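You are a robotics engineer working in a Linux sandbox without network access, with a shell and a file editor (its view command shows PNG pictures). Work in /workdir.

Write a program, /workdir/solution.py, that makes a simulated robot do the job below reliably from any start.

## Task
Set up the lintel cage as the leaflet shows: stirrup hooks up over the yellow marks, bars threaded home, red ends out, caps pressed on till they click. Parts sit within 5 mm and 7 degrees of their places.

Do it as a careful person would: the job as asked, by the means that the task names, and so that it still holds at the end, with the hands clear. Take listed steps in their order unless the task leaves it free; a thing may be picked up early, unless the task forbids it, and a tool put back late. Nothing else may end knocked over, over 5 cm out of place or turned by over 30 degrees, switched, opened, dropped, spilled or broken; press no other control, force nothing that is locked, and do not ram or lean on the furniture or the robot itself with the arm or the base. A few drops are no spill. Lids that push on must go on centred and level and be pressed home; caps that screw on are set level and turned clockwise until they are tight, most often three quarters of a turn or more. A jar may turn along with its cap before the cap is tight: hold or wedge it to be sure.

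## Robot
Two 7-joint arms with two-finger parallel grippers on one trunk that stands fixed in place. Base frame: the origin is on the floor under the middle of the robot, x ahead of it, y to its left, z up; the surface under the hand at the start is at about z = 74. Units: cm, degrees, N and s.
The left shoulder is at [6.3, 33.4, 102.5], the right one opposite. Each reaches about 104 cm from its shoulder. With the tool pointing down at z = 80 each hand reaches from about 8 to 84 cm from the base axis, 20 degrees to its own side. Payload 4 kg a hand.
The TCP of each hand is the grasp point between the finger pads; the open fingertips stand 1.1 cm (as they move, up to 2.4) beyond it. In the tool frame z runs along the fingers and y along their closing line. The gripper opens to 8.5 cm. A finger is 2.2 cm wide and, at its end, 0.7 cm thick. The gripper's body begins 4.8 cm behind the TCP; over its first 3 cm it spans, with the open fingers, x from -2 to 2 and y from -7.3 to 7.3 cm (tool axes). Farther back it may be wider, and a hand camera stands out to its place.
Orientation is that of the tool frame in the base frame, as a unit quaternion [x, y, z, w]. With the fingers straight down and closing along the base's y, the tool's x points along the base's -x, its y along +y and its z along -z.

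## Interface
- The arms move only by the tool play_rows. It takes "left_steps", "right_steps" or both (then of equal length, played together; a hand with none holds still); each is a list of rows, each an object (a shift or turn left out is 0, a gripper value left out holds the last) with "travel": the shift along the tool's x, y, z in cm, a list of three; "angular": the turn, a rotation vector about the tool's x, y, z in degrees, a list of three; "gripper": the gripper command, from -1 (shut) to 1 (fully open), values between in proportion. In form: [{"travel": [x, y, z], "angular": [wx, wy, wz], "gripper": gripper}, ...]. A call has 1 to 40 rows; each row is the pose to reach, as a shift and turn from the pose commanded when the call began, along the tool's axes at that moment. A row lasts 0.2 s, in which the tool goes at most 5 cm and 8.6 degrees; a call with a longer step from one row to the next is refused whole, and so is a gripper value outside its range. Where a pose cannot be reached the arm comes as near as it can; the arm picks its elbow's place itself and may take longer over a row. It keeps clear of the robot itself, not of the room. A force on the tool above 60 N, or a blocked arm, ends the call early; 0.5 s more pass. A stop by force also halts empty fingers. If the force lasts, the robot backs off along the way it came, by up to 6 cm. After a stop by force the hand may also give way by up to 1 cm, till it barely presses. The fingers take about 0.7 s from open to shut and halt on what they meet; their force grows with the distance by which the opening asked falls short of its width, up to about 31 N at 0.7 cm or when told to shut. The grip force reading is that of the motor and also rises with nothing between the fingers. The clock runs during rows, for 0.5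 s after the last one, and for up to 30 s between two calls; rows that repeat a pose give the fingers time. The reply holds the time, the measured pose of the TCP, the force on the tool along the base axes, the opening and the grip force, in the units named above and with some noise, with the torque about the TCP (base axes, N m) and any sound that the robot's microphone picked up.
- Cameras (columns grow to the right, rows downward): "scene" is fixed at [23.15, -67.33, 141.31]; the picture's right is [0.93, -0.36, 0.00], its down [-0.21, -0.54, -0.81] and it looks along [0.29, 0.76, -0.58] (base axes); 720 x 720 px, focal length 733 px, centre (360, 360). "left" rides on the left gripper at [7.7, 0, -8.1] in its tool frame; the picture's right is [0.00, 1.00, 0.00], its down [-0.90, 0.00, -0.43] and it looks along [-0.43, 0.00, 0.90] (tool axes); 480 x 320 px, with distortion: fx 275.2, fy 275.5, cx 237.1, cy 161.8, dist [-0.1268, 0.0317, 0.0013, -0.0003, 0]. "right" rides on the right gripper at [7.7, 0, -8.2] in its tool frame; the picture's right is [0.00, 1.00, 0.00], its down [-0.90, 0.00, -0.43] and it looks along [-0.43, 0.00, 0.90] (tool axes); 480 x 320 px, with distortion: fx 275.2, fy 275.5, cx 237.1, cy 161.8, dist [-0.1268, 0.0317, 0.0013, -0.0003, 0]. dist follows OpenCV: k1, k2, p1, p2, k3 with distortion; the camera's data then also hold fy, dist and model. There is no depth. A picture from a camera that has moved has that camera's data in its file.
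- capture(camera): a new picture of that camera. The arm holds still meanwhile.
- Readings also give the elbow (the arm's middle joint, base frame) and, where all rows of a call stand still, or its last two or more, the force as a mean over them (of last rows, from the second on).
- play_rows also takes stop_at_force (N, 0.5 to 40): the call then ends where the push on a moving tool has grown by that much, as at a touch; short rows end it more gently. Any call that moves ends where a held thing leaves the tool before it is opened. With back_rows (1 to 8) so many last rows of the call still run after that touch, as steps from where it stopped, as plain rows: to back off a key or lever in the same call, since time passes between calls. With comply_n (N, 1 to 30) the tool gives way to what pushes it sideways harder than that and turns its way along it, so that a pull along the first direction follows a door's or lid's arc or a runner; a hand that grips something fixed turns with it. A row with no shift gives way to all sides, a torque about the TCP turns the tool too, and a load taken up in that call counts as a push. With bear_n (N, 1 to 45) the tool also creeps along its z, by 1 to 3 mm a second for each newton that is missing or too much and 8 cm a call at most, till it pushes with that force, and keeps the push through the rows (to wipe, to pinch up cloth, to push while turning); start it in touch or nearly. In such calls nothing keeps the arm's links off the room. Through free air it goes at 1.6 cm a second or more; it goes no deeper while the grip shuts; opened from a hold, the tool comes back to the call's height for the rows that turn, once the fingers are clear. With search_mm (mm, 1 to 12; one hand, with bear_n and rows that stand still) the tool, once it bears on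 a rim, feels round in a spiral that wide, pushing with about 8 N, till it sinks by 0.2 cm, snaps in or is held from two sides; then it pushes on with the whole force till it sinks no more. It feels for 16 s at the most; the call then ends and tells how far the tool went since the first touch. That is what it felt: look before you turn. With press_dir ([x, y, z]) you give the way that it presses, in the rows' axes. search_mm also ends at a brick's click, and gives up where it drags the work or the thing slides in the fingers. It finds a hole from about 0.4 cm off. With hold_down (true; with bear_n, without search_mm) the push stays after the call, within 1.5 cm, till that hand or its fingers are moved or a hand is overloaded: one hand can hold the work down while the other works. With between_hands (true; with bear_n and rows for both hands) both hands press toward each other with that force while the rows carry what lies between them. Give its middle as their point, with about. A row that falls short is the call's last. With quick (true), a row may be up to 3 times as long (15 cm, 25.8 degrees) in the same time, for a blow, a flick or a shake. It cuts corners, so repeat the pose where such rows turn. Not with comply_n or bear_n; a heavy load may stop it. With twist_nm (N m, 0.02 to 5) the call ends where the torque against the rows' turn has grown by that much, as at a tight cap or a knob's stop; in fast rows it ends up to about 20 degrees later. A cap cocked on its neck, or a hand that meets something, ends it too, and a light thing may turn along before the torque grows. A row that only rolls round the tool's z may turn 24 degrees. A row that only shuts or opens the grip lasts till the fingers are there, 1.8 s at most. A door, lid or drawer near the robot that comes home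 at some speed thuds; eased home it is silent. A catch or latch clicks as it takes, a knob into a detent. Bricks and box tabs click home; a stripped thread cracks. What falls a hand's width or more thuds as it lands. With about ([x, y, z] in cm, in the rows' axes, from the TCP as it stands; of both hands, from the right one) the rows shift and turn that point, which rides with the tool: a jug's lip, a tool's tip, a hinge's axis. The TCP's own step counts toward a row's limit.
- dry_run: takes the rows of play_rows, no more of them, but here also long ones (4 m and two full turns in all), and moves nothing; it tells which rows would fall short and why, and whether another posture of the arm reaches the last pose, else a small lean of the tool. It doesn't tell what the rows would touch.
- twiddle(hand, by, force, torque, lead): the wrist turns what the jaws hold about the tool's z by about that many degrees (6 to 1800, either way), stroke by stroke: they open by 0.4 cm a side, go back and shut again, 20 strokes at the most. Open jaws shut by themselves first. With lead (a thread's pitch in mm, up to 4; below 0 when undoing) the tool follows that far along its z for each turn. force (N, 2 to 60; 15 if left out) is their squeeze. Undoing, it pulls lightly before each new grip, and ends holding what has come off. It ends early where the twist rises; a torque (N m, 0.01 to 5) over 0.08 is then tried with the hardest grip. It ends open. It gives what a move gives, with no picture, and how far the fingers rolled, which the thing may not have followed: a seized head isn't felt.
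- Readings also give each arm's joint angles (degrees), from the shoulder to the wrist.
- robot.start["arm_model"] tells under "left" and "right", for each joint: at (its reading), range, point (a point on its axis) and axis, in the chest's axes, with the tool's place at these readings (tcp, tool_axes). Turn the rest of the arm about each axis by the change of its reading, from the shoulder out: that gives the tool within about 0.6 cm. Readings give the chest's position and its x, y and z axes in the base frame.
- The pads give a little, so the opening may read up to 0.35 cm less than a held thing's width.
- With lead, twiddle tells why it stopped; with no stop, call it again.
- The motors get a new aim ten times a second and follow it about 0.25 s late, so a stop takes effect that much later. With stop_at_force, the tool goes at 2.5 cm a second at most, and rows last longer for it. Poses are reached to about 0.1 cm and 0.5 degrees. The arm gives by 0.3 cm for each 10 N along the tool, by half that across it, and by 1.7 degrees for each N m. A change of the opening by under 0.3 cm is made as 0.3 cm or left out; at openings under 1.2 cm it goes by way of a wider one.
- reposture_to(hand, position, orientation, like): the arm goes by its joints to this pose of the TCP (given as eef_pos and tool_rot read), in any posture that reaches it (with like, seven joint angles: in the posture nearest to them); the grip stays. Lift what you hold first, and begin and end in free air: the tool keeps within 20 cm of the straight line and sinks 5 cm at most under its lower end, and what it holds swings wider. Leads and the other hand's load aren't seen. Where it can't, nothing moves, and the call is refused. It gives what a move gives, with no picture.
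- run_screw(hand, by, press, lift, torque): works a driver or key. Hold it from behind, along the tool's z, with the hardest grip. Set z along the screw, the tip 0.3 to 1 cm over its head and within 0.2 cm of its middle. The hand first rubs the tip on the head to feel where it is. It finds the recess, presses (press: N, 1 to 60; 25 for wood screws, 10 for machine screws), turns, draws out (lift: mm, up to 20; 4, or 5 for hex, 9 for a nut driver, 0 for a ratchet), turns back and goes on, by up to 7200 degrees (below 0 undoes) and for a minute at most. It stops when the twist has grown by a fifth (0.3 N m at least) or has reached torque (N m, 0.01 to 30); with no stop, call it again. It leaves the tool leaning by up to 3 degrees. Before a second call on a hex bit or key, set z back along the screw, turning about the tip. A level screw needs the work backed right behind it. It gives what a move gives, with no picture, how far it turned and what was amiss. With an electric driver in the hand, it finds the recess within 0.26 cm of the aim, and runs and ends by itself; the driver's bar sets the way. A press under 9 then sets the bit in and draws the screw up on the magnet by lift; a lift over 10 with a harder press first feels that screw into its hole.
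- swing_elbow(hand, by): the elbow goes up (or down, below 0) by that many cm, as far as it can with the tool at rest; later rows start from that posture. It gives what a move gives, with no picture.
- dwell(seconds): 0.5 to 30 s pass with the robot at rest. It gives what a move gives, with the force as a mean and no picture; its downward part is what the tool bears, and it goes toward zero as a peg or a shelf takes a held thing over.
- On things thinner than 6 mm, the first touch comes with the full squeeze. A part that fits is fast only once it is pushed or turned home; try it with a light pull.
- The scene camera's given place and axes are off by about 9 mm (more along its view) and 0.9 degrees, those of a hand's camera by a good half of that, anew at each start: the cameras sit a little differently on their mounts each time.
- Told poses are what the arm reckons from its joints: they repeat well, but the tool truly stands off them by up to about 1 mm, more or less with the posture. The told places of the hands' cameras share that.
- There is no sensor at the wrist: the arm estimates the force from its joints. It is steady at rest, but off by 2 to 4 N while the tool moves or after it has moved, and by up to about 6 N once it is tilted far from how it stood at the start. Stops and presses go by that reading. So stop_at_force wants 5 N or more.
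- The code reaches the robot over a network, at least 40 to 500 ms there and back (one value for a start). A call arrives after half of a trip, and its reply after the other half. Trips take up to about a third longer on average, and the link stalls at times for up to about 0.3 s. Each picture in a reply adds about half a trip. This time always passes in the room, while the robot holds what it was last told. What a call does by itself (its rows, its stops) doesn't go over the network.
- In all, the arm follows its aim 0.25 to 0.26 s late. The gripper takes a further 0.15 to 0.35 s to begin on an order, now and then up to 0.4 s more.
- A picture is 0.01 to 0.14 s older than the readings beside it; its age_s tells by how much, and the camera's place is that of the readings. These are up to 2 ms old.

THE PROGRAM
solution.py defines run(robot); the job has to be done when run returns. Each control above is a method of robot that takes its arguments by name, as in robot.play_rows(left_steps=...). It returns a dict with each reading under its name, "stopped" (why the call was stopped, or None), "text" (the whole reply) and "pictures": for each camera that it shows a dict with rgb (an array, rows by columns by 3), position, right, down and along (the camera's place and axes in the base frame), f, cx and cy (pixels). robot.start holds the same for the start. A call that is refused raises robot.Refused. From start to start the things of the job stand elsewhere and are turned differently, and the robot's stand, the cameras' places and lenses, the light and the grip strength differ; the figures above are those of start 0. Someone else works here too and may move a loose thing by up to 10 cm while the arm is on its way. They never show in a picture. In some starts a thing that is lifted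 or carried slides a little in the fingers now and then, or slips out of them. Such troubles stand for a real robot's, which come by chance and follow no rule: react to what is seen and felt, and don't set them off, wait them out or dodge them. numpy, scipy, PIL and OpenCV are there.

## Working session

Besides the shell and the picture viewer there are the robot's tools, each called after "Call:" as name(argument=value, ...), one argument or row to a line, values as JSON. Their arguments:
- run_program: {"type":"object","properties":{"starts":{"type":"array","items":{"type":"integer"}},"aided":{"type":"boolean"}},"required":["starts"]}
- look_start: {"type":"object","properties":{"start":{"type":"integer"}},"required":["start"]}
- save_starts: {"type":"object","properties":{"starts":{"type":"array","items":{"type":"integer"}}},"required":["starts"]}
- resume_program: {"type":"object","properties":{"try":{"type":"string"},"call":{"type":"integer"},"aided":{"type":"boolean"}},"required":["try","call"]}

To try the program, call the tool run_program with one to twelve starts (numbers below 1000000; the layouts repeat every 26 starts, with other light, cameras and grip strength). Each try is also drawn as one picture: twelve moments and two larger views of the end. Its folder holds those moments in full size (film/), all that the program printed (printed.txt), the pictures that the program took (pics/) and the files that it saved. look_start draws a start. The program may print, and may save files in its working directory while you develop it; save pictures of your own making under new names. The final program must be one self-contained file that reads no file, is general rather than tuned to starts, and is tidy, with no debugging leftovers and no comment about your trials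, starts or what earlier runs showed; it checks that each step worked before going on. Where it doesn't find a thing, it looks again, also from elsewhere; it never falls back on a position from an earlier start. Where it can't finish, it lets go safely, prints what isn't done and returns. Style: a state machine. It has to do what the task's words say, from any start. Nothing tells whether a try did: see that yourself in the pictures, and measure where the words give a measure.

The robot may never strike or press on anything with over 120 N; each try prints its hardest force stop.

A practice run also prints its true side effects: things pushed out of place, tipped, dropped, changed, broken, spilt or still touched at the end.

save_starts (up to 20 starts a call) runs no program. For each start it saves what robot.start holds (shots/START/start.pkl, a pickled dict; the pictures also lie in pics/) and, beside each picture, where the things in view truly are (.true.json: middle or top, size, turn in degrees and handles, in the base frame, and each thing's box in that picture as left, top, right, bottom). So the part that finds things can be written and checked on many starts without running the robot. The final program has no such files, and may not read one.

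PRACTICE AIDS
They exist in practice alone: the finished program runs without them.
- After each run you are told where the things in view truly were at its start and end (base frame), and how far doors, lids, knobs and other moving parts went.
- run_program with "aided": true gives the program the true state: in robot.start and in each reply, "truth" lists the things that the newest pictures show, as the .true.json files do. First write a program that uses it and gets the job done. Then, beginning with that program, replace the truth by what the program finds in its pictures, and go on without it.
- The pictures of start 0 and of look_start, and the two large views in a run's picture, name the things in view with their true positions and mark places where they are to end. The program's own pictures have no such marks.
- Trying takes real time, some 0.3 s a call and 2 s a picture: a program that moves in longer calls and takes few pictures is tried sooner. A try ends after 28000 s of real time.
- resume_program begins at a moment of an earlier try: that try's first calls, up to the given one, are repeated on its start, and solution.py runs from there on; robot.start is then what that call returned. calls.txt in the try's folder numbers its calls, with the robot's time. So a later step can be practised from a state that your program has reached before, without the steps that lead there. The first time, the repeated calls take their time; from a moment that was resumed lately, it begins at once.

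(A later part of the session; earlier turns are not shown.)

Call:
run_program(
  starts=[17,0,2,6,7,10,12,14],
  aided=true,
)

```text
start 17: the program ran to its end; ended at 729 s after 414 calls; force stops 0; side effects: none; picture: runs/017_start17/film.png
truly, at the start (base frame, cm): lintel stirrup middle [40.6, 38.4, 80.3], turned -83.0 degrees; lintel stirrup middle [41.1, 33.4, 80.3], turned -83.0 degrees; lintel stirrup middle [41.7, 28.5, 80.3], turned -83.0 degrees; lintel stirrup middle [42.3, 23.5, 80.3], turned -83.0 degrees; lintel stirrup middle [42.9, 18.5, 80.3], turned -83.0 degrees; red-ended bar middle [42.4, -10.6, 76.1], turned -173.0 degrees; red-ended bar middle [46.2, -10.2, 76.1], turned 7.0 degrees; red-ended bar middle [50.2, -9.7, 76.1], turned 7.0 degrees; red-ended bar middle [54.3, -9.2, 76.1], turned -173.0 degrees; mushroom cap middle [71.3, -0.1, 76.4], turned -177.0 degrees; mushroom cap middle [72.2, -7.9, 76.4], turned -177.0 degrees; mushroom cap middle [73.1, -15.6, 76.4], turned -177.0 degrees; mushroom cap middle [74.0, -23.4, 76.4], turned -177.0 degrees
truly, at the end (base frame, cm): lintel stirrup middle [58.8, 32.9, 83.0], turned 97.0 degrees; lintel stirrup middle [59.4, 27.7, 83.0], turned -82.0 degrees; lintel stirrup middle [60.2, 22.1, 83.0], turned 96.0 degrees; lintel stirrup middle [60.8, 16.7, 83.0], turned -82.0 degrees; red-ended bar middle [56.7, 24.6, 87.0], turned -173.0 degrees; red-ended bar middle [62.9, 25.3, 87.0], turned 7.0 degrees; red-ended bar middle [56.7, 24.6, 78.8], turned 7.0 degrees; red-ended bar middle [62.9, 25.3, 78.8], turned -173.0 degrees; mushroom cap middle [58.9, 5.8, 87.0], turned 22.0 degrees; mushroom cap middle [65.1, 6.6, 87.0], turned 7.0 degrees; mushroom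 cap middle [58.9, 5.8, 78.8], turned -174.0 degrees; mushroom cap middle [65.1, 6.6, 78.8], turned -175.0 degrees
414 The cage is set up.

start 0: the program ran to its end; ended at 900 s after 414 calls; force stops 0; side effects: none; picture: runs/017_start0/film.png
truly, at the start (base frame, cm): lintel stirrup middle [49.1, 39.3, 80.3], turned -96.0 degrees; lintel stirrup middle [48.6, 34.4, 80.3], turned -96.0 degrees; lintel stirrup middle [48.0, 29.4, 80.3], turned -96.0 degrees; lintel stirrup middle [47.5, 24.4, 80.3], turned -96.0 degrees; lintel stirrup middle [46.9, 19.5, 80.3], turned -96.0 degrees; red-ended bar middle [39.8, -8.8, 76.1], turned 174.0 degrees; red-ended bar middle [43.6, -9.2, 76.1], turned -6.0 degrees; red-ended bar middle [47.5, -9.7, 76.1], turned -6.0 degrees; red-ended bar middle [51.7, -10.2, 76.1], turned 174.0 degrees; mushroom cap middle [70.3, -5.2, 76.4], turned 169.0 degrees; mushroom cap middle [69.4, -12.9, 76.4], turned 169.0 degrees; mushroom cap middle [68.5, -20.7, 76.4], turned 169.0 degrees; mushroom cap middle [67.7, -28.4, 76.4], turned 169.0 degrees
truly, at the end (base frame, cm): lintel stirrup middle [66.2, 35.4, 83.0], turned -96.0 degrees; lintel stirrup middle [65.7, 30.1, 83.0], turned 84.0 degrees; lintel stirrup middle [65.2, 24.7, 83.0], turned -96.0 degrees; lintel stirrup middle [64.4, 19.1, 83.0], turned 84.0 degrees; lintel stirrup middle [63.9, 13.8, 83.0], turned -96.0 degrees; red-ended bar middle [61.7, 22.2, 87.0], turned 174.0 degrees; red-ended bar middle [67.9, 21.5, 87.0], turned -6.0 degrees; red-ended bar middle [61.7, 22.2, 78.8], turned -6.0 degrees; red-ended bar middle [67.9, 21.5, 78.8], turned 174.0 degrees; mushroom cap middle [59.6, 3.5, 87.0], turned 173.0 degrees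; mushroom cap middle [65.8, 2.7, 87.0], turned 173.0 degrees; mushroom cap middle [59.6, 3.5, 78.8], turned 174.0 degrees; mushroom cap middle [65.7, 2.8, 78.8], turned 173.0 degrees
331 thread_bar: the bar has run against something
414 The cage is set up.

start 2: the program ran to its end; ended at 749 s after 414 calls; force stops 0; side effects: none; picture: runs/017_start2/film.png
truly, at the start (base frame, cm): lintel stirrup middle [49.0, 38.8, 80.3], turned -89.0 degrees; lintel stirrup middle [49.1, 33.9, 80.3], turned -89.0 degrees; lintel stirrup middle [49.2, 28.9, 80.3], turned -89.0 degrees; lintel stirrup middle [49.3, 23.9, 80.3], turned -89.0 degrees; lintel stirrup middle [49.5, 18.9, 80.3], turned -89.0 degrees; red-ended bar middle [46.3, -10.1, 76.1], turned -179.0 degrees; red-ended bar middle [50.1, -10.0, 76.1], turned 1.0 degrees; red-ended bar middle [54.1, -9.9, 76.1], turned 1.0 degrees; red-ended bar middle [58.3, -9.8, 76.1], turned -179.0 degrees; mushroom cap middle [76.0, -2.3, 76.4], turned 177.0 degrees; mushroom cap middle [76.2, -10.1, 76.4], turned 177.0 degrees; mushroom cap middle [76.4, -17.9, 76.4], turned 177.0 degrees; mushroom cap middle [76.6, -25.7, 76.4], turned 177.0 degrees
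truly, at the end (base frame, cm): lintel stirrup middle [66.5, 37.3, 83.0], turned -89.0 degrees; lintel stirrup middle [66.8, 26.3, 83.0], turned -89.0 degrees; lintel stirrup middle [66.9, 20.8, 83.0], turned 92.0 degrees; lintel stirrup middle [67.2, 15.5, 83.0], turned -88.0 degrees; red-ended bar middle [63.7, 23.6, 87.0], turned -179.0 degrees; red-ended bar middle [70.0, 23.8, 87.0], turned 1.0 degrees; red-ended bar middle [63.8, 23.6, 78.8], turned 1.0 degrees; red-ended bar middle [70.0, 23.8, 78.8], turned -179.0 degrees; mushroom cap middle [64.2, 4.7, 87.0], turned 2.0 degrees; mushroom cap middle [70.5, 4.9, 87.0], turned -180.0 degrees; mushroom cap middle [64.2, 4.8, 78.8], turned 180.0 degrees; mushroom cap middle [70.4, 4.9, 78.8], turned 14.0 degrees
414 The cage is set up.

start 6: the program ran to its end; ended at 790 s after 424 calls; force stops 0; side effects: none; picture: runs/017_start6/film.png
truly, at the start (base frame, cm): lintel stirrup middle [41.9, 32.9, 80.3], turned -88.0 degrees; lintel stirrup middle [42.0, 27.9, 80.3], turned -88.0 degrees; lintel stirrup middle [42.2, 22.9, 80.3], turned -88.0 degrees; lintel stirrup middle [42.4, 17.9, 80.3], turned -88.0 degrees; lintel stirrup middle [42.5, 12.9, 80.3], turned -88.0 degrees; red-ended bar middle [39.6, -16.1, 76.1], turned -178.0 degrees; red-ended bar middle [43.4, -16.0, 76.1], turned 2.0 degrees; red-ended bar middle [47.4, -15.8, 76.1], turned 2.0 degrees; red-ended bar middle [51.6, -15.7, 76.1], turned -178.0 degrees; mushroom cap middle [69.2, -8.1, 76.4], turned 178.0 degrees; mushroom cap middle [69.5, -15.9, 76.4], turned 178.0 degrees; mushroom cap middle [69.7, -23.7, 76.4], turned 178.0 degrees; mushroom cap middle [70.0, -31.5, 76.4], turned 178.0 degrees
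truly, at the end (base frame, cm): lintel stirrup middle [59.4, 31.7, 83.0], turned -88.0 degrees; lintel stirrup middle [59.7, 26.0, 83.0], turned 92.0 degrees; lintel stirrup middle [59.8, 20.5, 83.0], turned -89.0 degrees; lintel stirrup middle [60.0, 15.0, 83.0], turned 92.0 degrees; lintel stirrup middle [60.2, 9.5, 83.0], turned -88.0 degrees; red-ended bar middle [56.7, 17.8, 87.0], turned -178.0 degrees; red-ended bar middle [63.0, 18.0, 87.0], turned 2.0 degrees; red-ended bar middle [56.7, 17.8, 78.8], turned 2.0 degrees; red-ended bar middle [63.0, 18.0, 78.8], turned -178.0 degrees; mushroom cap middle [57.4, -1.1, 87.0], turned 180.0 degrees; mushroom cap middle [63.6, -0.9, 87.0], turned 2.0 degrees; mushroom cap middle [57.4, -1.1, 78.8], turned 2.0 degrees; mushroom cap middle [63.6, -0.9, 78.8], turned 4.0 degrees
292 thread_bar: the bar has run against something
334 thread_bar: the bar has run against something
424 The cage is set up.

start 7: the program ran to its end; ended at 783 s after 424 calls; force stops 0; side effects: none; picture: runs/017_start7/film.png
truly, at the start (base frame, cm): lintel stirrup middle [40.2, 44.3, 80.3], turned -86.0 degrees; lintel stirrup middle [40.5, 39.3, 80.3], turned -86.0 degrees; lintel stirrup middle [40.8, 34.3, 80.3], turned -86.0 degrees; lintel stirrup middle [41.2, 29.3, 80.3], turned -86.0 degrees; lintel stirrup middle [41.5, 24.3, 80.3], turned -86.0 degrees; red-ended bar middle [39.5, -4.8, 76.1], turned -176.0 degrees; red-ended bar middle [43.3, -4.5, 76.1], turned 4.0 degrees; red-ended bar middle [47.3, -4.3, 76.1], turned 4.0 degrees; red-ended bar middle [51.4, -4.0, 76.1], turned -176.0 degrees; mushroom cap middle [68.9, 4.2, 76.4], turned 180.0 degrees; mushroom cap middle [69.4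, -3.6, 76.4], turned 180.0 degrees; mushroom cap middle [69.9, -11.4, 76.4], turned 180.0 degrees; mushroom cap middle [70.4, -19.2, 76.4], turned 180.0 degrees
truly, at the end (base frame, cm): lintel stirrup middle [58.2, 38.1, 83.0], turned 94.0 degrees; lintel stirrup middle [58.6, 32.4, 83.0], turned -86.0 degrees; lintel stirrup middle [58.9, 27.0, 83.0], turned 94.0 degrees; lintel stirrup middle [59.3, 21.7, 83.0], turned -86.0 degrees; red-ended bar middle [55.5, 29.6, 87.0], turned -176.0 degrees; red-ended bar middle [61.8, 30.0, 87.0], turned 4.0 degrees; red-ended bar middle [55.6, 29.6, 78.8], turned 4.0 degrees; red-ended bar middle [61.8, 30.0, 78.8], turned -176.0 degrees; mushroom cap middle [56.8, 10.8, 87.0], turned -178.0 degrees; mushroom cap middle [63.0, 11.2, 87.0], turned 4.0 degrees; mushroom cap middle [56.8, 10.8, 78.8], turned 7.0 degrees; mushroom cap middle [63.0, 11.2, 78.8], turned 6.0 degrees
424 The cage is set up.

start 10: the program ran to its end; ended at 827 s after 415 calls; force stops 0; side effects: none; picture: runs/017_start10/film.png
truly, at the start (base frame, cm): lintel stirrup middle [39.9, 34.0, 80.3], turned -84.0 degrees; lintel stirrup middle [40.4, 29.0, 80.3], turned -84.0 degrees; lintel stirrup middle [41.0, 24.0, 80.3], turned -84.0 degrees; lintel stirrup middle [41.5, 19.1, 80.3], turned -84.0 degrees; lintel stirrup middle [42.1, 14.1, 80.3], turned -84.0 degrees; red-ended bar middle [41.3, -15.1, 76.1], turned -174.0 degrees; red-ended bar middle [45.1, -14.6, 76.1], turned 6.0 degrees; red-ended bar middle [49.1, -14.2, 76.1], turned 6.0 degrees; red-ended bar middle [53.3, -13.7, 76.1], turned -174.0 degrees; mushroom cap middle [70.3, -4.8, 76.4], turned -178.0 degrees; mushroom cap middle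 [71.2, -12.5, 76.4], turned -178.0 degrees; mushroom cap middle [72.0, -20.3, 76.4], turned -178.0 degrees; mushroom cap middle [72.9, -28.0, 76.4], turned -178.0 degrees
truly, at the end (base frame, cm): lintel stirrup middle [57.6, 33.9, 83.0], turned -84.0 degrees; lintel stirrup middle [58.1, 28.4, 83.0], turned 96.0 degrees; lintel stirrup middle [58.7, 23.2, 83.0], turned -83.0 degrees; lintel stirrup middle [59.2, 17.5, 83.0], turned 95.0 degrees; lintel stirrup middle [60.0, 12.1, 83.0], turned -84.0 degrees; red-ended bar middle [55.9, 20.0, 87.0], turned -174.0 degrees; red-ended bar middle [62.1, 20.7, 87.0], turned 6.0 degrees; red-ended bar middle [55.9, 20.0, 78.8], turned 6.0 degrees; red-ended bar middle [62.1, 20.7, 78.8], turned -174.0 degrees; mushroom cap middle [57.9, 1.3, 87.0], turned -175.0 degrees; mushroom cap middle [64.1, 1.9, 87.0], turned -174.0 degrees; mushroom cap middle [58.0, 1.3, 78.8], turned -176.0 degrees; mushroom cap middle [64.1, 1.9, 78.8], turned 27.0 degrees
287 thread_bar: the bar has run against something
296 thread_bar: the bar has run against something
415 The cage is set up.

start 12: the program ran to its end; ended at 838 s after 428 calls; force stops 0; side effects: none; picture: runs/017_start12/film.png
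truly, at the start (base frame, cm): lintel stirrup middle [48.5, 42.6, 80.3], turned -92.0 degrees; lintel stirrup middle [48.3, 37.6, 80.3], turned -92.0 degrees; lintel stirrup middle [48.1, 32.6, 80.3], turned -92.0 degrees; lintel stirrup middle [48.0, 27.6, 80.3], turned -92.0 degrees; lintel stirrup middle [47.8, 22.6, 80.3], turned -92.0 degrees; red-ended bar middle [42.9, -6.2, 76.1], turned 178.0 degrees; red-ended bar middle [46.7, -6.3, 76.1], turned -2.0 degrees; red-ended bar middle [50.7, -6.4, 76.1], turned -2.0 degrees; red-ended bar middle [54.8, -6.6, 76.1], turned 178.0 degrees; mushroom cap middle [73.0, -0.2, 76.4], turned 174.0 degrees; mushroom cap middle [72.7, -8.0, 76.4], turned 174.0 degrees; mushroom cap middle [72.4, -15.8, 76.4], turned 174.0 degrees; mushroom cap middle [72.2, -23.6, 76.4], turned 174.0 degrees
truly, at the end (base frame, cm): lintel stirrup middle [65.9, 40.2, 83.0], turned -92.0 degrees; lintel stirrup middle [65.7, 34.7, 83.0], turned 88.0 degrees; lintel stirrup middle [65.5, 29.2, 83.0], turned -92.0 degrees; lintel stirrup middle [65.2, 23.5, 83.0], turned 89.0 degrees; lintel stirrup middle [65.2, 18.2, 83.0], turned -92.0 degrees; red-ended bar middle [62.3, 26.5, 87.0], turned 178.0 degrees; red-ended bar middle [68.6, 26.3, 87.0], turned -2.0 degrees; red-ended bar middle [62.3, 26.5, 78.8], turned -2.0 degrees; red-ended bar middle [68.5, 26.3, 78.8], turned 178.0 degrees; mushroom cap middle [61.7, 7.6, 87.0], turned 177.0 degrees; mushroom cap middle [67.9, 7.4, 87.0], turned 141.0 degrees; mushroom cap middle [61.7, 7.6, 78.8], turned 0.0 degrees; mushroom cap middle [67.9, 7.4, 78.8], turned 176.0 degrees
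299 thread_bar: the bar has run against something
341 thread_bar: the bar has run against something
428 The cage is set up.

start 14: the program ran to its end; ended at 867 s after 426 calls; force stops 0; side effects: none; picture: runs/017_start14/film.png
truly, at the start (base frame, cm): lintel stirrup middle [46.8, 38.3, 80.3], turned -88.0 degrees; lintel stirrup middle [46.9, 33.3, 80.3], turned -88.0 degrees; lintel stirrup middle [47.1, 28.3, 80.3], turned -88.0 degrees; lintel stirrup middle [47.2, 23.3, 80.3], turned -88.0 degrees; lintel stirrup middle [47.3, 18.3, 80.3], turned -88.0 degrees; red-ended bar middle [44.2, -10.7, 76.1], turned -178.0 degrees; red-ended bar middle [48.0, -10.6, 76.1], turned 2.0 degrees; red-ended bar middle [52.0, -10.5, 76.1], turned 2.0 degrees; red-ended bar middle [56.2, -10.4, 76.1], turned -178.0 degrees; mushroom cap middle [73.9, -2.8, 76.4], turned 177.0 degrees; mushroom cap middle [74.1, -10.6, 76.4], turned 177.0 degrees; mushroom cap middle [74.4, -18.4, 76.4], turned 177.0 degrees; mushroom cap middle [74.6, -26.2, 76.4], turned 177.0 degrees
truly, at the end (base frame, cm): lintel stirrup middle [64.4, 37.0, 83.0], turned -88.0 degrees; lintel stirrup middle [64.6, 31.3, 83.0], turned 92.0 degrees; lintel stirrup middle [64.7, 26.0, 83.0], turned -89.0 degrees; lintel stirrup middle [64.7, 20.3, 83.0], turned 92.0 degrees; lintel stirrup middle [65.0, 15.1, 83.0], turned -88.0 degrees; red-ended bar middle [61.6, 23.1, 87.0], turned -178.0 degrees; red-ended bar middle [67.8, 23.3, 87.0], turned 2.0 degrees; red-ended bar middle [61.6, 23.1, 78.8], turned 2.0 degrees; red-ended bar middle [67.8, 23.3, 78.8], turned -178.0 degrees; mushroom cap middle [62.1, 4.2, 87.0], turned -179.0 degrees; mushroom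 cap middle [68.3, 4.4, 87.0], turned 178.0 degrees; mushroom cap middle [62.1, 4.2, 78.8], turned -179.0 degrees; mushroom cap middle [68.3, 4.4, 78.8], turned 164.0 degrees
295 thread_bar: the bar has run against something
300 thread_bar: the bar does not show where the fingers should hold it
426 The cage is set up.
```

```bash
cd /workdir; python dev/sum.py 017
```

```text
017_start0 ['0.65', (12, 0.88), 32, 22, 14, 25] laydowns 1
017_start10 ['0.94', (12, 0.88), 28, 24, 28, 23] laydowns 1
017_start12 ['0.7', (12, 0.92), 25, 28, 16, 28] laydowns 1
017_start14 ['0.88', (12, 0.81), 32, 27, 37, 19] laydowns 1
017_start17 ['0.8', (12, 0.84), 27, 15, 30, 26] laydowns 1
017_start2 ['0.74', (12, 0.84), 18, 40, 14, 33] laydowns 1
017_start6 ['0.86', (12, 0.86), 30, 22, 23, 17] laydowns 1
017_start7 ['0.87', (12, 0.81), 31, 34, 39, 25] laydowns 1
('load', 'bar') 72 median 0.75 low [(0.43, '017_start14', '303'), (0.5, '/017_start6', '297'), (0.52, '017_start12', '302')] err90 [0.15 0.31 0.22]
('load', 'cap') 48 median 0.85 low [(0.71, '/017_start2', '363'), (0.76, '/017_start2', '341'), (0.76, '/017_start2', '344')] err90 [0.07 0.11 0.06]
('load', 'stirrup') 42 median 0.8 low [(0.71, '017_start10', '72'), (0.72, '/017_start2', '91'), (0.73, '017_start12', '72')] err90 [0.11 0.16 0.21]
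('pick', 'bar') 64 median 0.78 low [(0.57, '017_start14', '201'), (0.61, '017_start12', '152'), (0.62, '017_start17', '207')] err90 [0.11 0.24 0.26]
('pick', 'cap') 40 median 0.95 low [(0.85, '017_start17', '337'), (0.87, '/017_start7', '254'), (0.88, '017_start12', '249')] err90 [0.1  0.18 0.12]
('pick', 'stirrup') 40 median 0.75 low [(0.57, '017_start17', '114'), (0.64, '/017_start0', '134'), (0.64, '/017_start2', '117')] err90 [0.11 0.1  0.17]
('survey', 'bar') 32 median 0.84 low [(0.7, '017_start14', '44'), (0.75, '017_start17', '44'), (0.78, '/017_start0', '44')] err90 [0.12 0.26 0.27]
('survey', 'cap') 40 median 0.9 low [(0.76, '017_start17', '44'), (0.79, '017_start17', '44'), (0.8, '017_start17', '44')] err90 [0.13 0.1  0.16]
('survey', 'stirrup') 40 median 0.8 low [(0.71, '/017_start2', '60'), (0.74, '/017_start2', '60'), (0.74, '/017_start6', '67')] err90 [0.12 0.09 0.17]
('verify', 'bar') 32 median 0.58 low [(0.46, '/017_start7', '225'), (0.48, '017_start12', '309'), (0.48, '017_start14', '312')] err90 [0.13 0.28 0.16]
('verify', 'cap') 32 median 0.95 low [(0.78, '017_start14', '263'), (0.82, '017_start14', '423'), (0.88, '/017_start7', '421')] err90 [0.09 0.1  0.07]
('verify', 'stirrup') 40 median 0.76 low [(0.65, '/017_start2', '151'), (0.67, '017_start14', '132'), (0.68, '/017_start7', '147')] err90 [0.19 0.16 0.15]
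```

```bash
cd /workdir && ls && ls runs | tail -20 && wc -l src/*.py && cat dev/build.sh && cat src/00_head.py src/10_arm.py
```

```text
__pycache__
dev
pics
runs
shots
solution.py
src
start0
v
012_start5
012_start7
012_start9
013_start3
013_start5
014_start3
014_start5
015_start17
015_start24
015_start3
015_start5
016_start24
017_start0
017_start10
017_start12
017_start14
017_start17
017_start2
017_start6
017_start7
  159 src/00_head.py
  232 src/10_arm.py
   19 src/15_wire.py
  181 src/20_view.py
  108 src/30_jig.py
  304 src/40_parts.py
  128 src/45_find.py
  196 src/50_room.py
  386 src/60_job.py
 1713 total
#!/bin/bash
# usage: build.sh [extra dev files...]   (no args: final program)
cd /workdir; cat src/*.py "$@" > solution.py; mkdir -p /tmp/b; cd /tmp/b; python -c "import runpy; runpy.run_path('/workdir/solution.py')" && wc -l /workdir/solution.py
"""Sets up a lintel cage in its jig: five stirrups, four bars and four caps.

The left hand sets the stirrups; the right hand threads the bars and presses the caps on.
Whichever hand is free watches the other one with its camera. Things are found by fitting
their outlines to several pictures at once, after both hand cameras have been calibrated on
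the jig. The class Job at the end is the state machine.

Units are cm, degrees and N. A pose is a 4 x 4 matrix in the robot's base frame.
"""
import itertools
from collections import namedtuple
from contextlib import suppress
from functools import cache, cached_property, partial

import cv2
import numpy as np
from scipy.ndimage import gaussian_filter1d
from scipy.spatial import cKDTree
from scipy.spatial.transform import Rotation

# The jig, in its own frame: the origin lies in the middle of its bed, x runs across it,
# y along it from the entry plate to the end plate, and z up.
BENCH_Z = 74.0
BED_HEIGHT = 3.5
SLOT_Y = (-11.0, -5.5, 0.0, 5.5, 11.0)
POST_HEIGHT = 5.0
HOLE_X = (3.125, -3.125)
HOLE_Z = (1.3, 9.57)
ENTRY_Y = -17.39
PLATE_Y = 15.0
HOME_Y = 16.9
JIG_BOXES = (
    [((-7.0, -17.8, -BED_HEIGHT), (7.0, 17.8, 0.0)),
     ((-5.3, ENTRY_Y, 0.0), (5.3, -PLATE_Y, 12.0)),
     ((-5.3, PLATE_Y, 0.0), (5.3, 17.3, 12.0))]
    + [((x - 0.75, y - 0.8, 0.0), (x + 0.75, y + 0.8, POST_HEIGHT))
       for x in (-4.45, 4.45) for y in SLOT_Y])

FULL_OPENING = 8.5
PAD_HALF = 1.1
CAMERA_IN_TOOL = np.array([[0.0, -0.9028, -0.43, 7.7],
                           [1.0, 0.0, 0.0, 0.0],
                           [0.0, -0.43, 0.9028, -8.1],
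                           [0.0, 0.0, 0.0, 1.0]])
X, Y, Z = np.eye(3)
RANDOM = np.random.default_rng(0)


class Setback(Exception):
    """A step did not work out; the job looks at the bench again and goes on from there."""


class NoWay(Setback):
    """A hand cannot get to a pose."""


# ----------------------------------------------------------------------------- geometry

def unit(vectors):
    vectors = np.asarray(vectors)
    return vectors / (np.linalg.norm(vectors, axis=-1, keepdims=True) + 1e-9)


def turn(rotation_vector):
    return Rotation.from_rotvec(rotation_vector, degrees=True).as_matrix()


def turn_vector(rotation):
    return Rotation.from_matrix(rotation).as_rotvec(degrees=True)


def make_pose(position=(0.0, 0.0, 0.0), rotation=np.eye(3)):
    """One pose, or a stack of them."""
    position, rotation = np.asarray(position), np.asarray(rotation)
    pose = np.zeros(np.broadcast_shapes(position.shape[:-1], rotation.shape[:-2]) + (4, 4))
    pose[..., :3, :3], pose[..., :3, 3], pose[..., 3, 3] = rotation, position, 1.0
    return pose


def place(pose):
    return pose[..., :3, 3]


def axes(pose):
    return pose[..., :3, :3]


def inverse(pose):
    return make_pose(-axes(pose).T @ place(pose), axes(pose).T)


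def rotate(pose, vectors):
    return np.asarray(vectors, float) @ np.swapaxes(axes(pose), -1, -2)


def transform(pose, points):
    return rotate(pose, points) + (place(pose) if pose.ndim == 2 else place(pose)[:, None])


def shifted(pose, shift):
    return make_pose(place(pose) + shift, axes(pose))


def nudged(pose, change):
    """The pose shifted along its own axes by change[:3] and turned about them by change[3:]."""
    change = np.asarray(change, float)
    return pose @ make_pose(change[..., :3], turn(change[..., 3:]))


def gap(first, second):
    """The distance and the angle between two poses."""
    return (np.linalg.norm(place(first) - place(second)),
            np.linalg.norm(turn_vector(axes(first).T @ axes(second))))


def tool_axes(yaw, lean=0.0):
    """Fingers down with the camera looking along yaw; a lean swings the fingers that way too."""
    return turn(yaw * Z) @ turn((180.0 - lean) * Y)


def between(start, end, step, angle_step=7.5):
    """Evenly spaced poses after start, up to and including end."""
    distance, angle = gap(start, end)
    count = int(max(1, np.ceil(distance / step), np.ceil(angle / angle_step)))
    share = np.arange(1, count + 1)[:, None] / count
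    change = inverse(start) @ end
    return list(nudged(start, share * np.r_[place(change), turn_vector(axes(change))]))


def boxes_at(pose, boxes):
    """Boxes given by two corners in the frame of a pose, as (frame, lows, highs)."""
    corners = np.array(boxes, float)
    return pose, corners.min(axis=1), corners.max(axis=1)


def fingertip(opening):
    """How far the fingertips stand beyond the TCP."""
    return np.sqrt(5.7 ** 2 - (opening / 2 - 0.55) ** 2) - 3.3


def finger_boxes(opening):
    tip, half = fingertip(opening), opening / 2
    return [((-wide, side * (half + inner), tip - back), (wide, side * (half + outer), tip - front))
            for side in (-1, 1)
            for wide, inner, outer, front, back in ((1.1, 0.0, 0.75, 0.0, 2.0),
                                                    (1.1, 0.0, 1.4, 2.0, 3.8),
                                                    (1.5, 0.1, 2.7, 3.7, 5.8),
                                                    (1.9, 0.8, 4.2, 4.8, 7.5))]


def hand_boxes(opening):
    """The fingers, the gripper's body, the wrist and the cameras, in the tool's frame."""
    return finger_boxes(opening) + [((-2.0, -7.3, -9.0), (2.0, 7.3, -4.8)),
                                    ((-4.6, -4.6, -36.0), (4.6, 4.6, -8.0)),
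                                    ((4.0, -2.4, -13.0), (10.5, 2.4, -6.8)),
                                    ((4.0, -4.7, -19.5), (9.0, 4.7, -13.5)),
                                    ((-7.0, -2.2, -14.5), (-4.0, 2.2, -9.5))]


# --------------------------------------------------------------------------------- arms

class Kinematics:
    """One arm's joints, for choosing postures that stay clear of their limits."""

    SWIVEL = 2
    SWIVELS = (0, -20, 20, -40, 40, -60, 60, -75, 75)
    HAND_LENGTH = 31.0

    def __init__(self, start, side):
        model = start["arm_model"][side]
        chest = make_pose(start["chest position"], np.array(start["chest axes"]).T)
        self.zero = np.array(model["at"], float)
        self.limits = np.array(model["range"], float)
        self.points = transform(chest, model["point"])
        self.axes = unit(rotate(chest, model["axis"]))
        self.tool = chest @ make_pose(model["tcp"], np.array(model["tool_axes"]).T)
        self.skews = np.cross(np.eye(3), self.axes[:, None])
        self.shoulder = self.points[1]
        self.span = np.linalg.norm(self.points[[3, 5]] - self.points[[1, 3]], axis=1).sum()

    def forward(self, joints):
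        """The tool's pose, and each joint's point and axis."""
        angles = np.radians(joints - self.zero)[:, None, None]
        turns = (np.eye(3) + np.sin(angles) * self.skews
                 + (1 - np.cos(angles)) * self.skews @ self.skews)
        rotation, shift = np.eye(3), np.zeros(3)
        points, directions = np.empty((7, 3)), np.empty((7, 3))
        for k in range(7):
            points[k], directions[k] = rotation @ self.points[k] + shift, rotation @ self.axes[k]
            rotation = rotation @ turns[k]
            shift = points[k] - rotation @ self.points[k]
        return make_pose(shift, rotation) @ self.tool, points, directions

    def solve(self, goal, joints):
        """The joints next to the given ones that reach the goal with the same swivel, or None."""
        joints = np.array(joints, float)
        for _ in range(25):
            pose, points, directions = self.forward(joints)
            error = np.r_[place(goal) - place(pose),
                          30 * np.radians(turn_vector(axes(goal) @ axes(pose).T))]
            if np.abs(error).max() < 0.05:
                return joints
            jacobian = np.c_[np.cross(directions, place(pose) - points), 30 * directions].T
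            jacobian[:, self.SWIVEL] = 0.0
            step = np.degrees(jacobian.T @ np.linalg.solve(jacobian @ jacobian.T + np.eye(6), error))
            joints += step * min(1.0, 25 / np.abs(step).max())
        return None

    def strain(self, joints):
        """How awkward a posture is; infinite if it cannot be taken."""
        if joints is None:
            return np.inf
        margins = np.minimum(joints - self.limits[:, 0], self.limits[:, 1] - joints)
        margins = np.r_[margins, abs(joints[5]) + 5]
        if margins.min() < 10:
            return np.inf
        return (joints[self.SWIVEL] / 60) ** 2 + (np.maximum(0, 35 - margins) ** 2).sum() / 150

    def posture(self, goal):
        """The easiest elbow-up posture for a pose, or None."""
        wrist = place(goal) - self.HAND_LENGTH * goal[:3, 2] - self.shoulder
        if np.linalg.norm(wrist) > self.span:
            return None
        bearing = np.degrees(np.arctan2(wrist[1], wrist[0])) * self.axes[0, 2]
        best = None
        for swivel in self.SWIVELS:
            if (swivel / 60) ** 2 >= self.strain(best):
                break
            seed = np.array([bearing + swivel / 2, 35, swivel, 80, 0, 65, 0], float)
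            pose, _, directions = self.forward(seed)
            seed[6] = turn_vector(axes(goal) @ axes(pose).T) @ directions[6]
            joints = self.solve(goal, seed)
            if joints is not None:
                best = min(best, (joints + 180) % 360 - 180, key=self.strain)
        return best

    def track(self, joints, poses):
        """The posture after following the poses, or None if that runs into a limit."""
        for pose in poses:
            joints = self.solve(pose, joints)
            if joints is None or min((joints - self.limits[:, 0]).min(),
                                     (self.limits[:, 1] - joints).min()) < 6:
                return None
        return joints


class Link:
    """The robot, its newest readings and the number of clicks that it has heard."""

    def __init__(self, robot):
        self.robot = robot
        self.readings = robot.start
        self.clicks = 0

    def call(self, control, **arguments):
        try:
            reply = getattr(self.robot, control)(**arguments)
        except self.robot.Refused as refusal:
            raise NoWay(f"the robot refused {control}: {refusal}") from None
        if "time" in reply:
            self.readings = reply
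        self.clicks += any(sound in str(reply.get("heard")) for sound in ("snap", "click"))
        return reply


class Arm:
    """Moves one hand through poses, and keeps track of the pose that is commanded."""

    def __init__(self, link, side):
        self.link, self.side = link, side
        self.kinematics = Kinematics(link.robot.start, side)
        self.aim = self.pose
        self.mount = np.zeros(6)
        self.tint = np.zeros(3)
        self.other = None
        self.load = None
        self.load_in_tool = None
        self.load_width = 0.0

    def reading(self, name):
        return np.array(self.link.readings[f"{self.side}_{name}"], float)

    @property
    def pose(self):
        rotation = Rotation.from_quat(self.reading("tool_rot")).as_matrix()
        return make_pose(self.reading("eef_pos"), rotation)

    @property
    def joints(self):
        return self.reading("joint angles")

    @property
    def opening(self):
        return float(self.reading("width"))

    @property
    def force(self):
        return self.reading("wrist_force")

    @property
    def holding(self):
        return self.load is not None and self.opening > 0.6 * self.load_width

    @property
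    def load_pose(self):
        return self.pose @ self.load_in_tool

    def tool_for(self, load_pose):
        """The tool's pose that puts the held part at a pose."""
        return load_pose @ inverse(self.load_in_tool)

    def solids(self, pose):
        """The hand and what it holds, with the tool at a pose."""
        solids = [boxes_at(pose, hand_boxes(self.opening))]
        if self.load:
            solids.append(boxes_at(pose @ self.load_in_tool, self.load.BOXES))
        return solids

    def play(self, rows, **options):
        return self.link.call("play_rows", **{f"{self.side}_steps": rows}, **options)

    def next_rows(self, poses):
        """As many of the poses as fit into one call, as rows."""
        rows, previous = [], np.zeros(3)
        for pose in poses[:40]:
            change = inverse(self.aim) @ pose
            angular = turn_vector(axes(change))
            if rows and np.linalg.norm(angular - previous) > 8.5:
                break
            rows.append({"travel": place(change).tolist(), "angular": angular.tolist()})
            previous = angular
        return rows

    def follow(self, waypoints, step=3.5, guard=None):
        """Goes straight from one waypoint to the next. False if a push of guard N ended that."""
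        poses = []
        for start, end in zip([self.aim] + waypoints, waypoints):
            if max(gap(start, end)) > 0.005:
                poses += between(start, end, step)
        options = {} if guard is None else {"stop_at_force": guard}
        while poses:
            rows = self.next_rows(poses)
            heading = unit(place(poses[len(rows) - 1]) - place(self.aim))
            stopped = self.play(rows, **options)["stopped"]
            if stopped:
                if "row's line" in stopped:
                    progress = (place(self.pose) - place(self.aim)) @ heading
                    self.aim = shifted(self.aim, progress * heading)
                else:
                    self.aim = self.pose
                if guard is not None and "as was asked" in stopped:
                    return False
                raise Setback(stopped.split(";")[0])
            self.aim, poses = poses[len(rows) - 1], poses[len(rows):]
        return True

    def move(self, waypoints, step=3.5):
        """Follows waypoints through free air and makes sure that the hand has arrived."""
        goal = waypoints[-1]
        for allowed in (0.15, 0.25, 0.4):
            self.follow(waypoints, step)
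            distance, angle = gap(self.pose, goal)
            if distance < allowed and angle < 4 * allowed:
                return
            self.link.call("dwell", seconds=0.5)
            self.aim, waypoints, step = self.pose, [goal], 1.0
            if distance > 3:
                break
        raise Setback(f"the {self.side} hand fell short by {distance:.1f} cm")

    def reposture(self, goal, joints):
        stopped = self.link.call(
            "reposture_to", hand=self.side, position=place(goal).tolist(),
            orientation=Rotation.from_matrix(axes(goal)).as_quat().tolist(),
            like=joints.tolist())["stopped"]
        self.aim = self.pose if stopped else goal
        if stopped:
            raise Setback(stopped.split(";")[0])

    def feel_for_hole(self, direction):
        """Presses lightly in a direction and feels round in a spiral till the tool sinks in."""
        self.play([{}] * 3, bear_n=10, search_mm=5, press_dir=(direction @ axes(self.aim)).tolist())
        self.aim = self.pose

    def open_to(self, opening):
        self.play([{"gripper": float(np.clip(2 * opening / FULL_OPENING - 1, -1, 1))}])

    def look(self):
        return View(self.link.call("capture", camera=self.side)["pictures"][self.side], self)
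```

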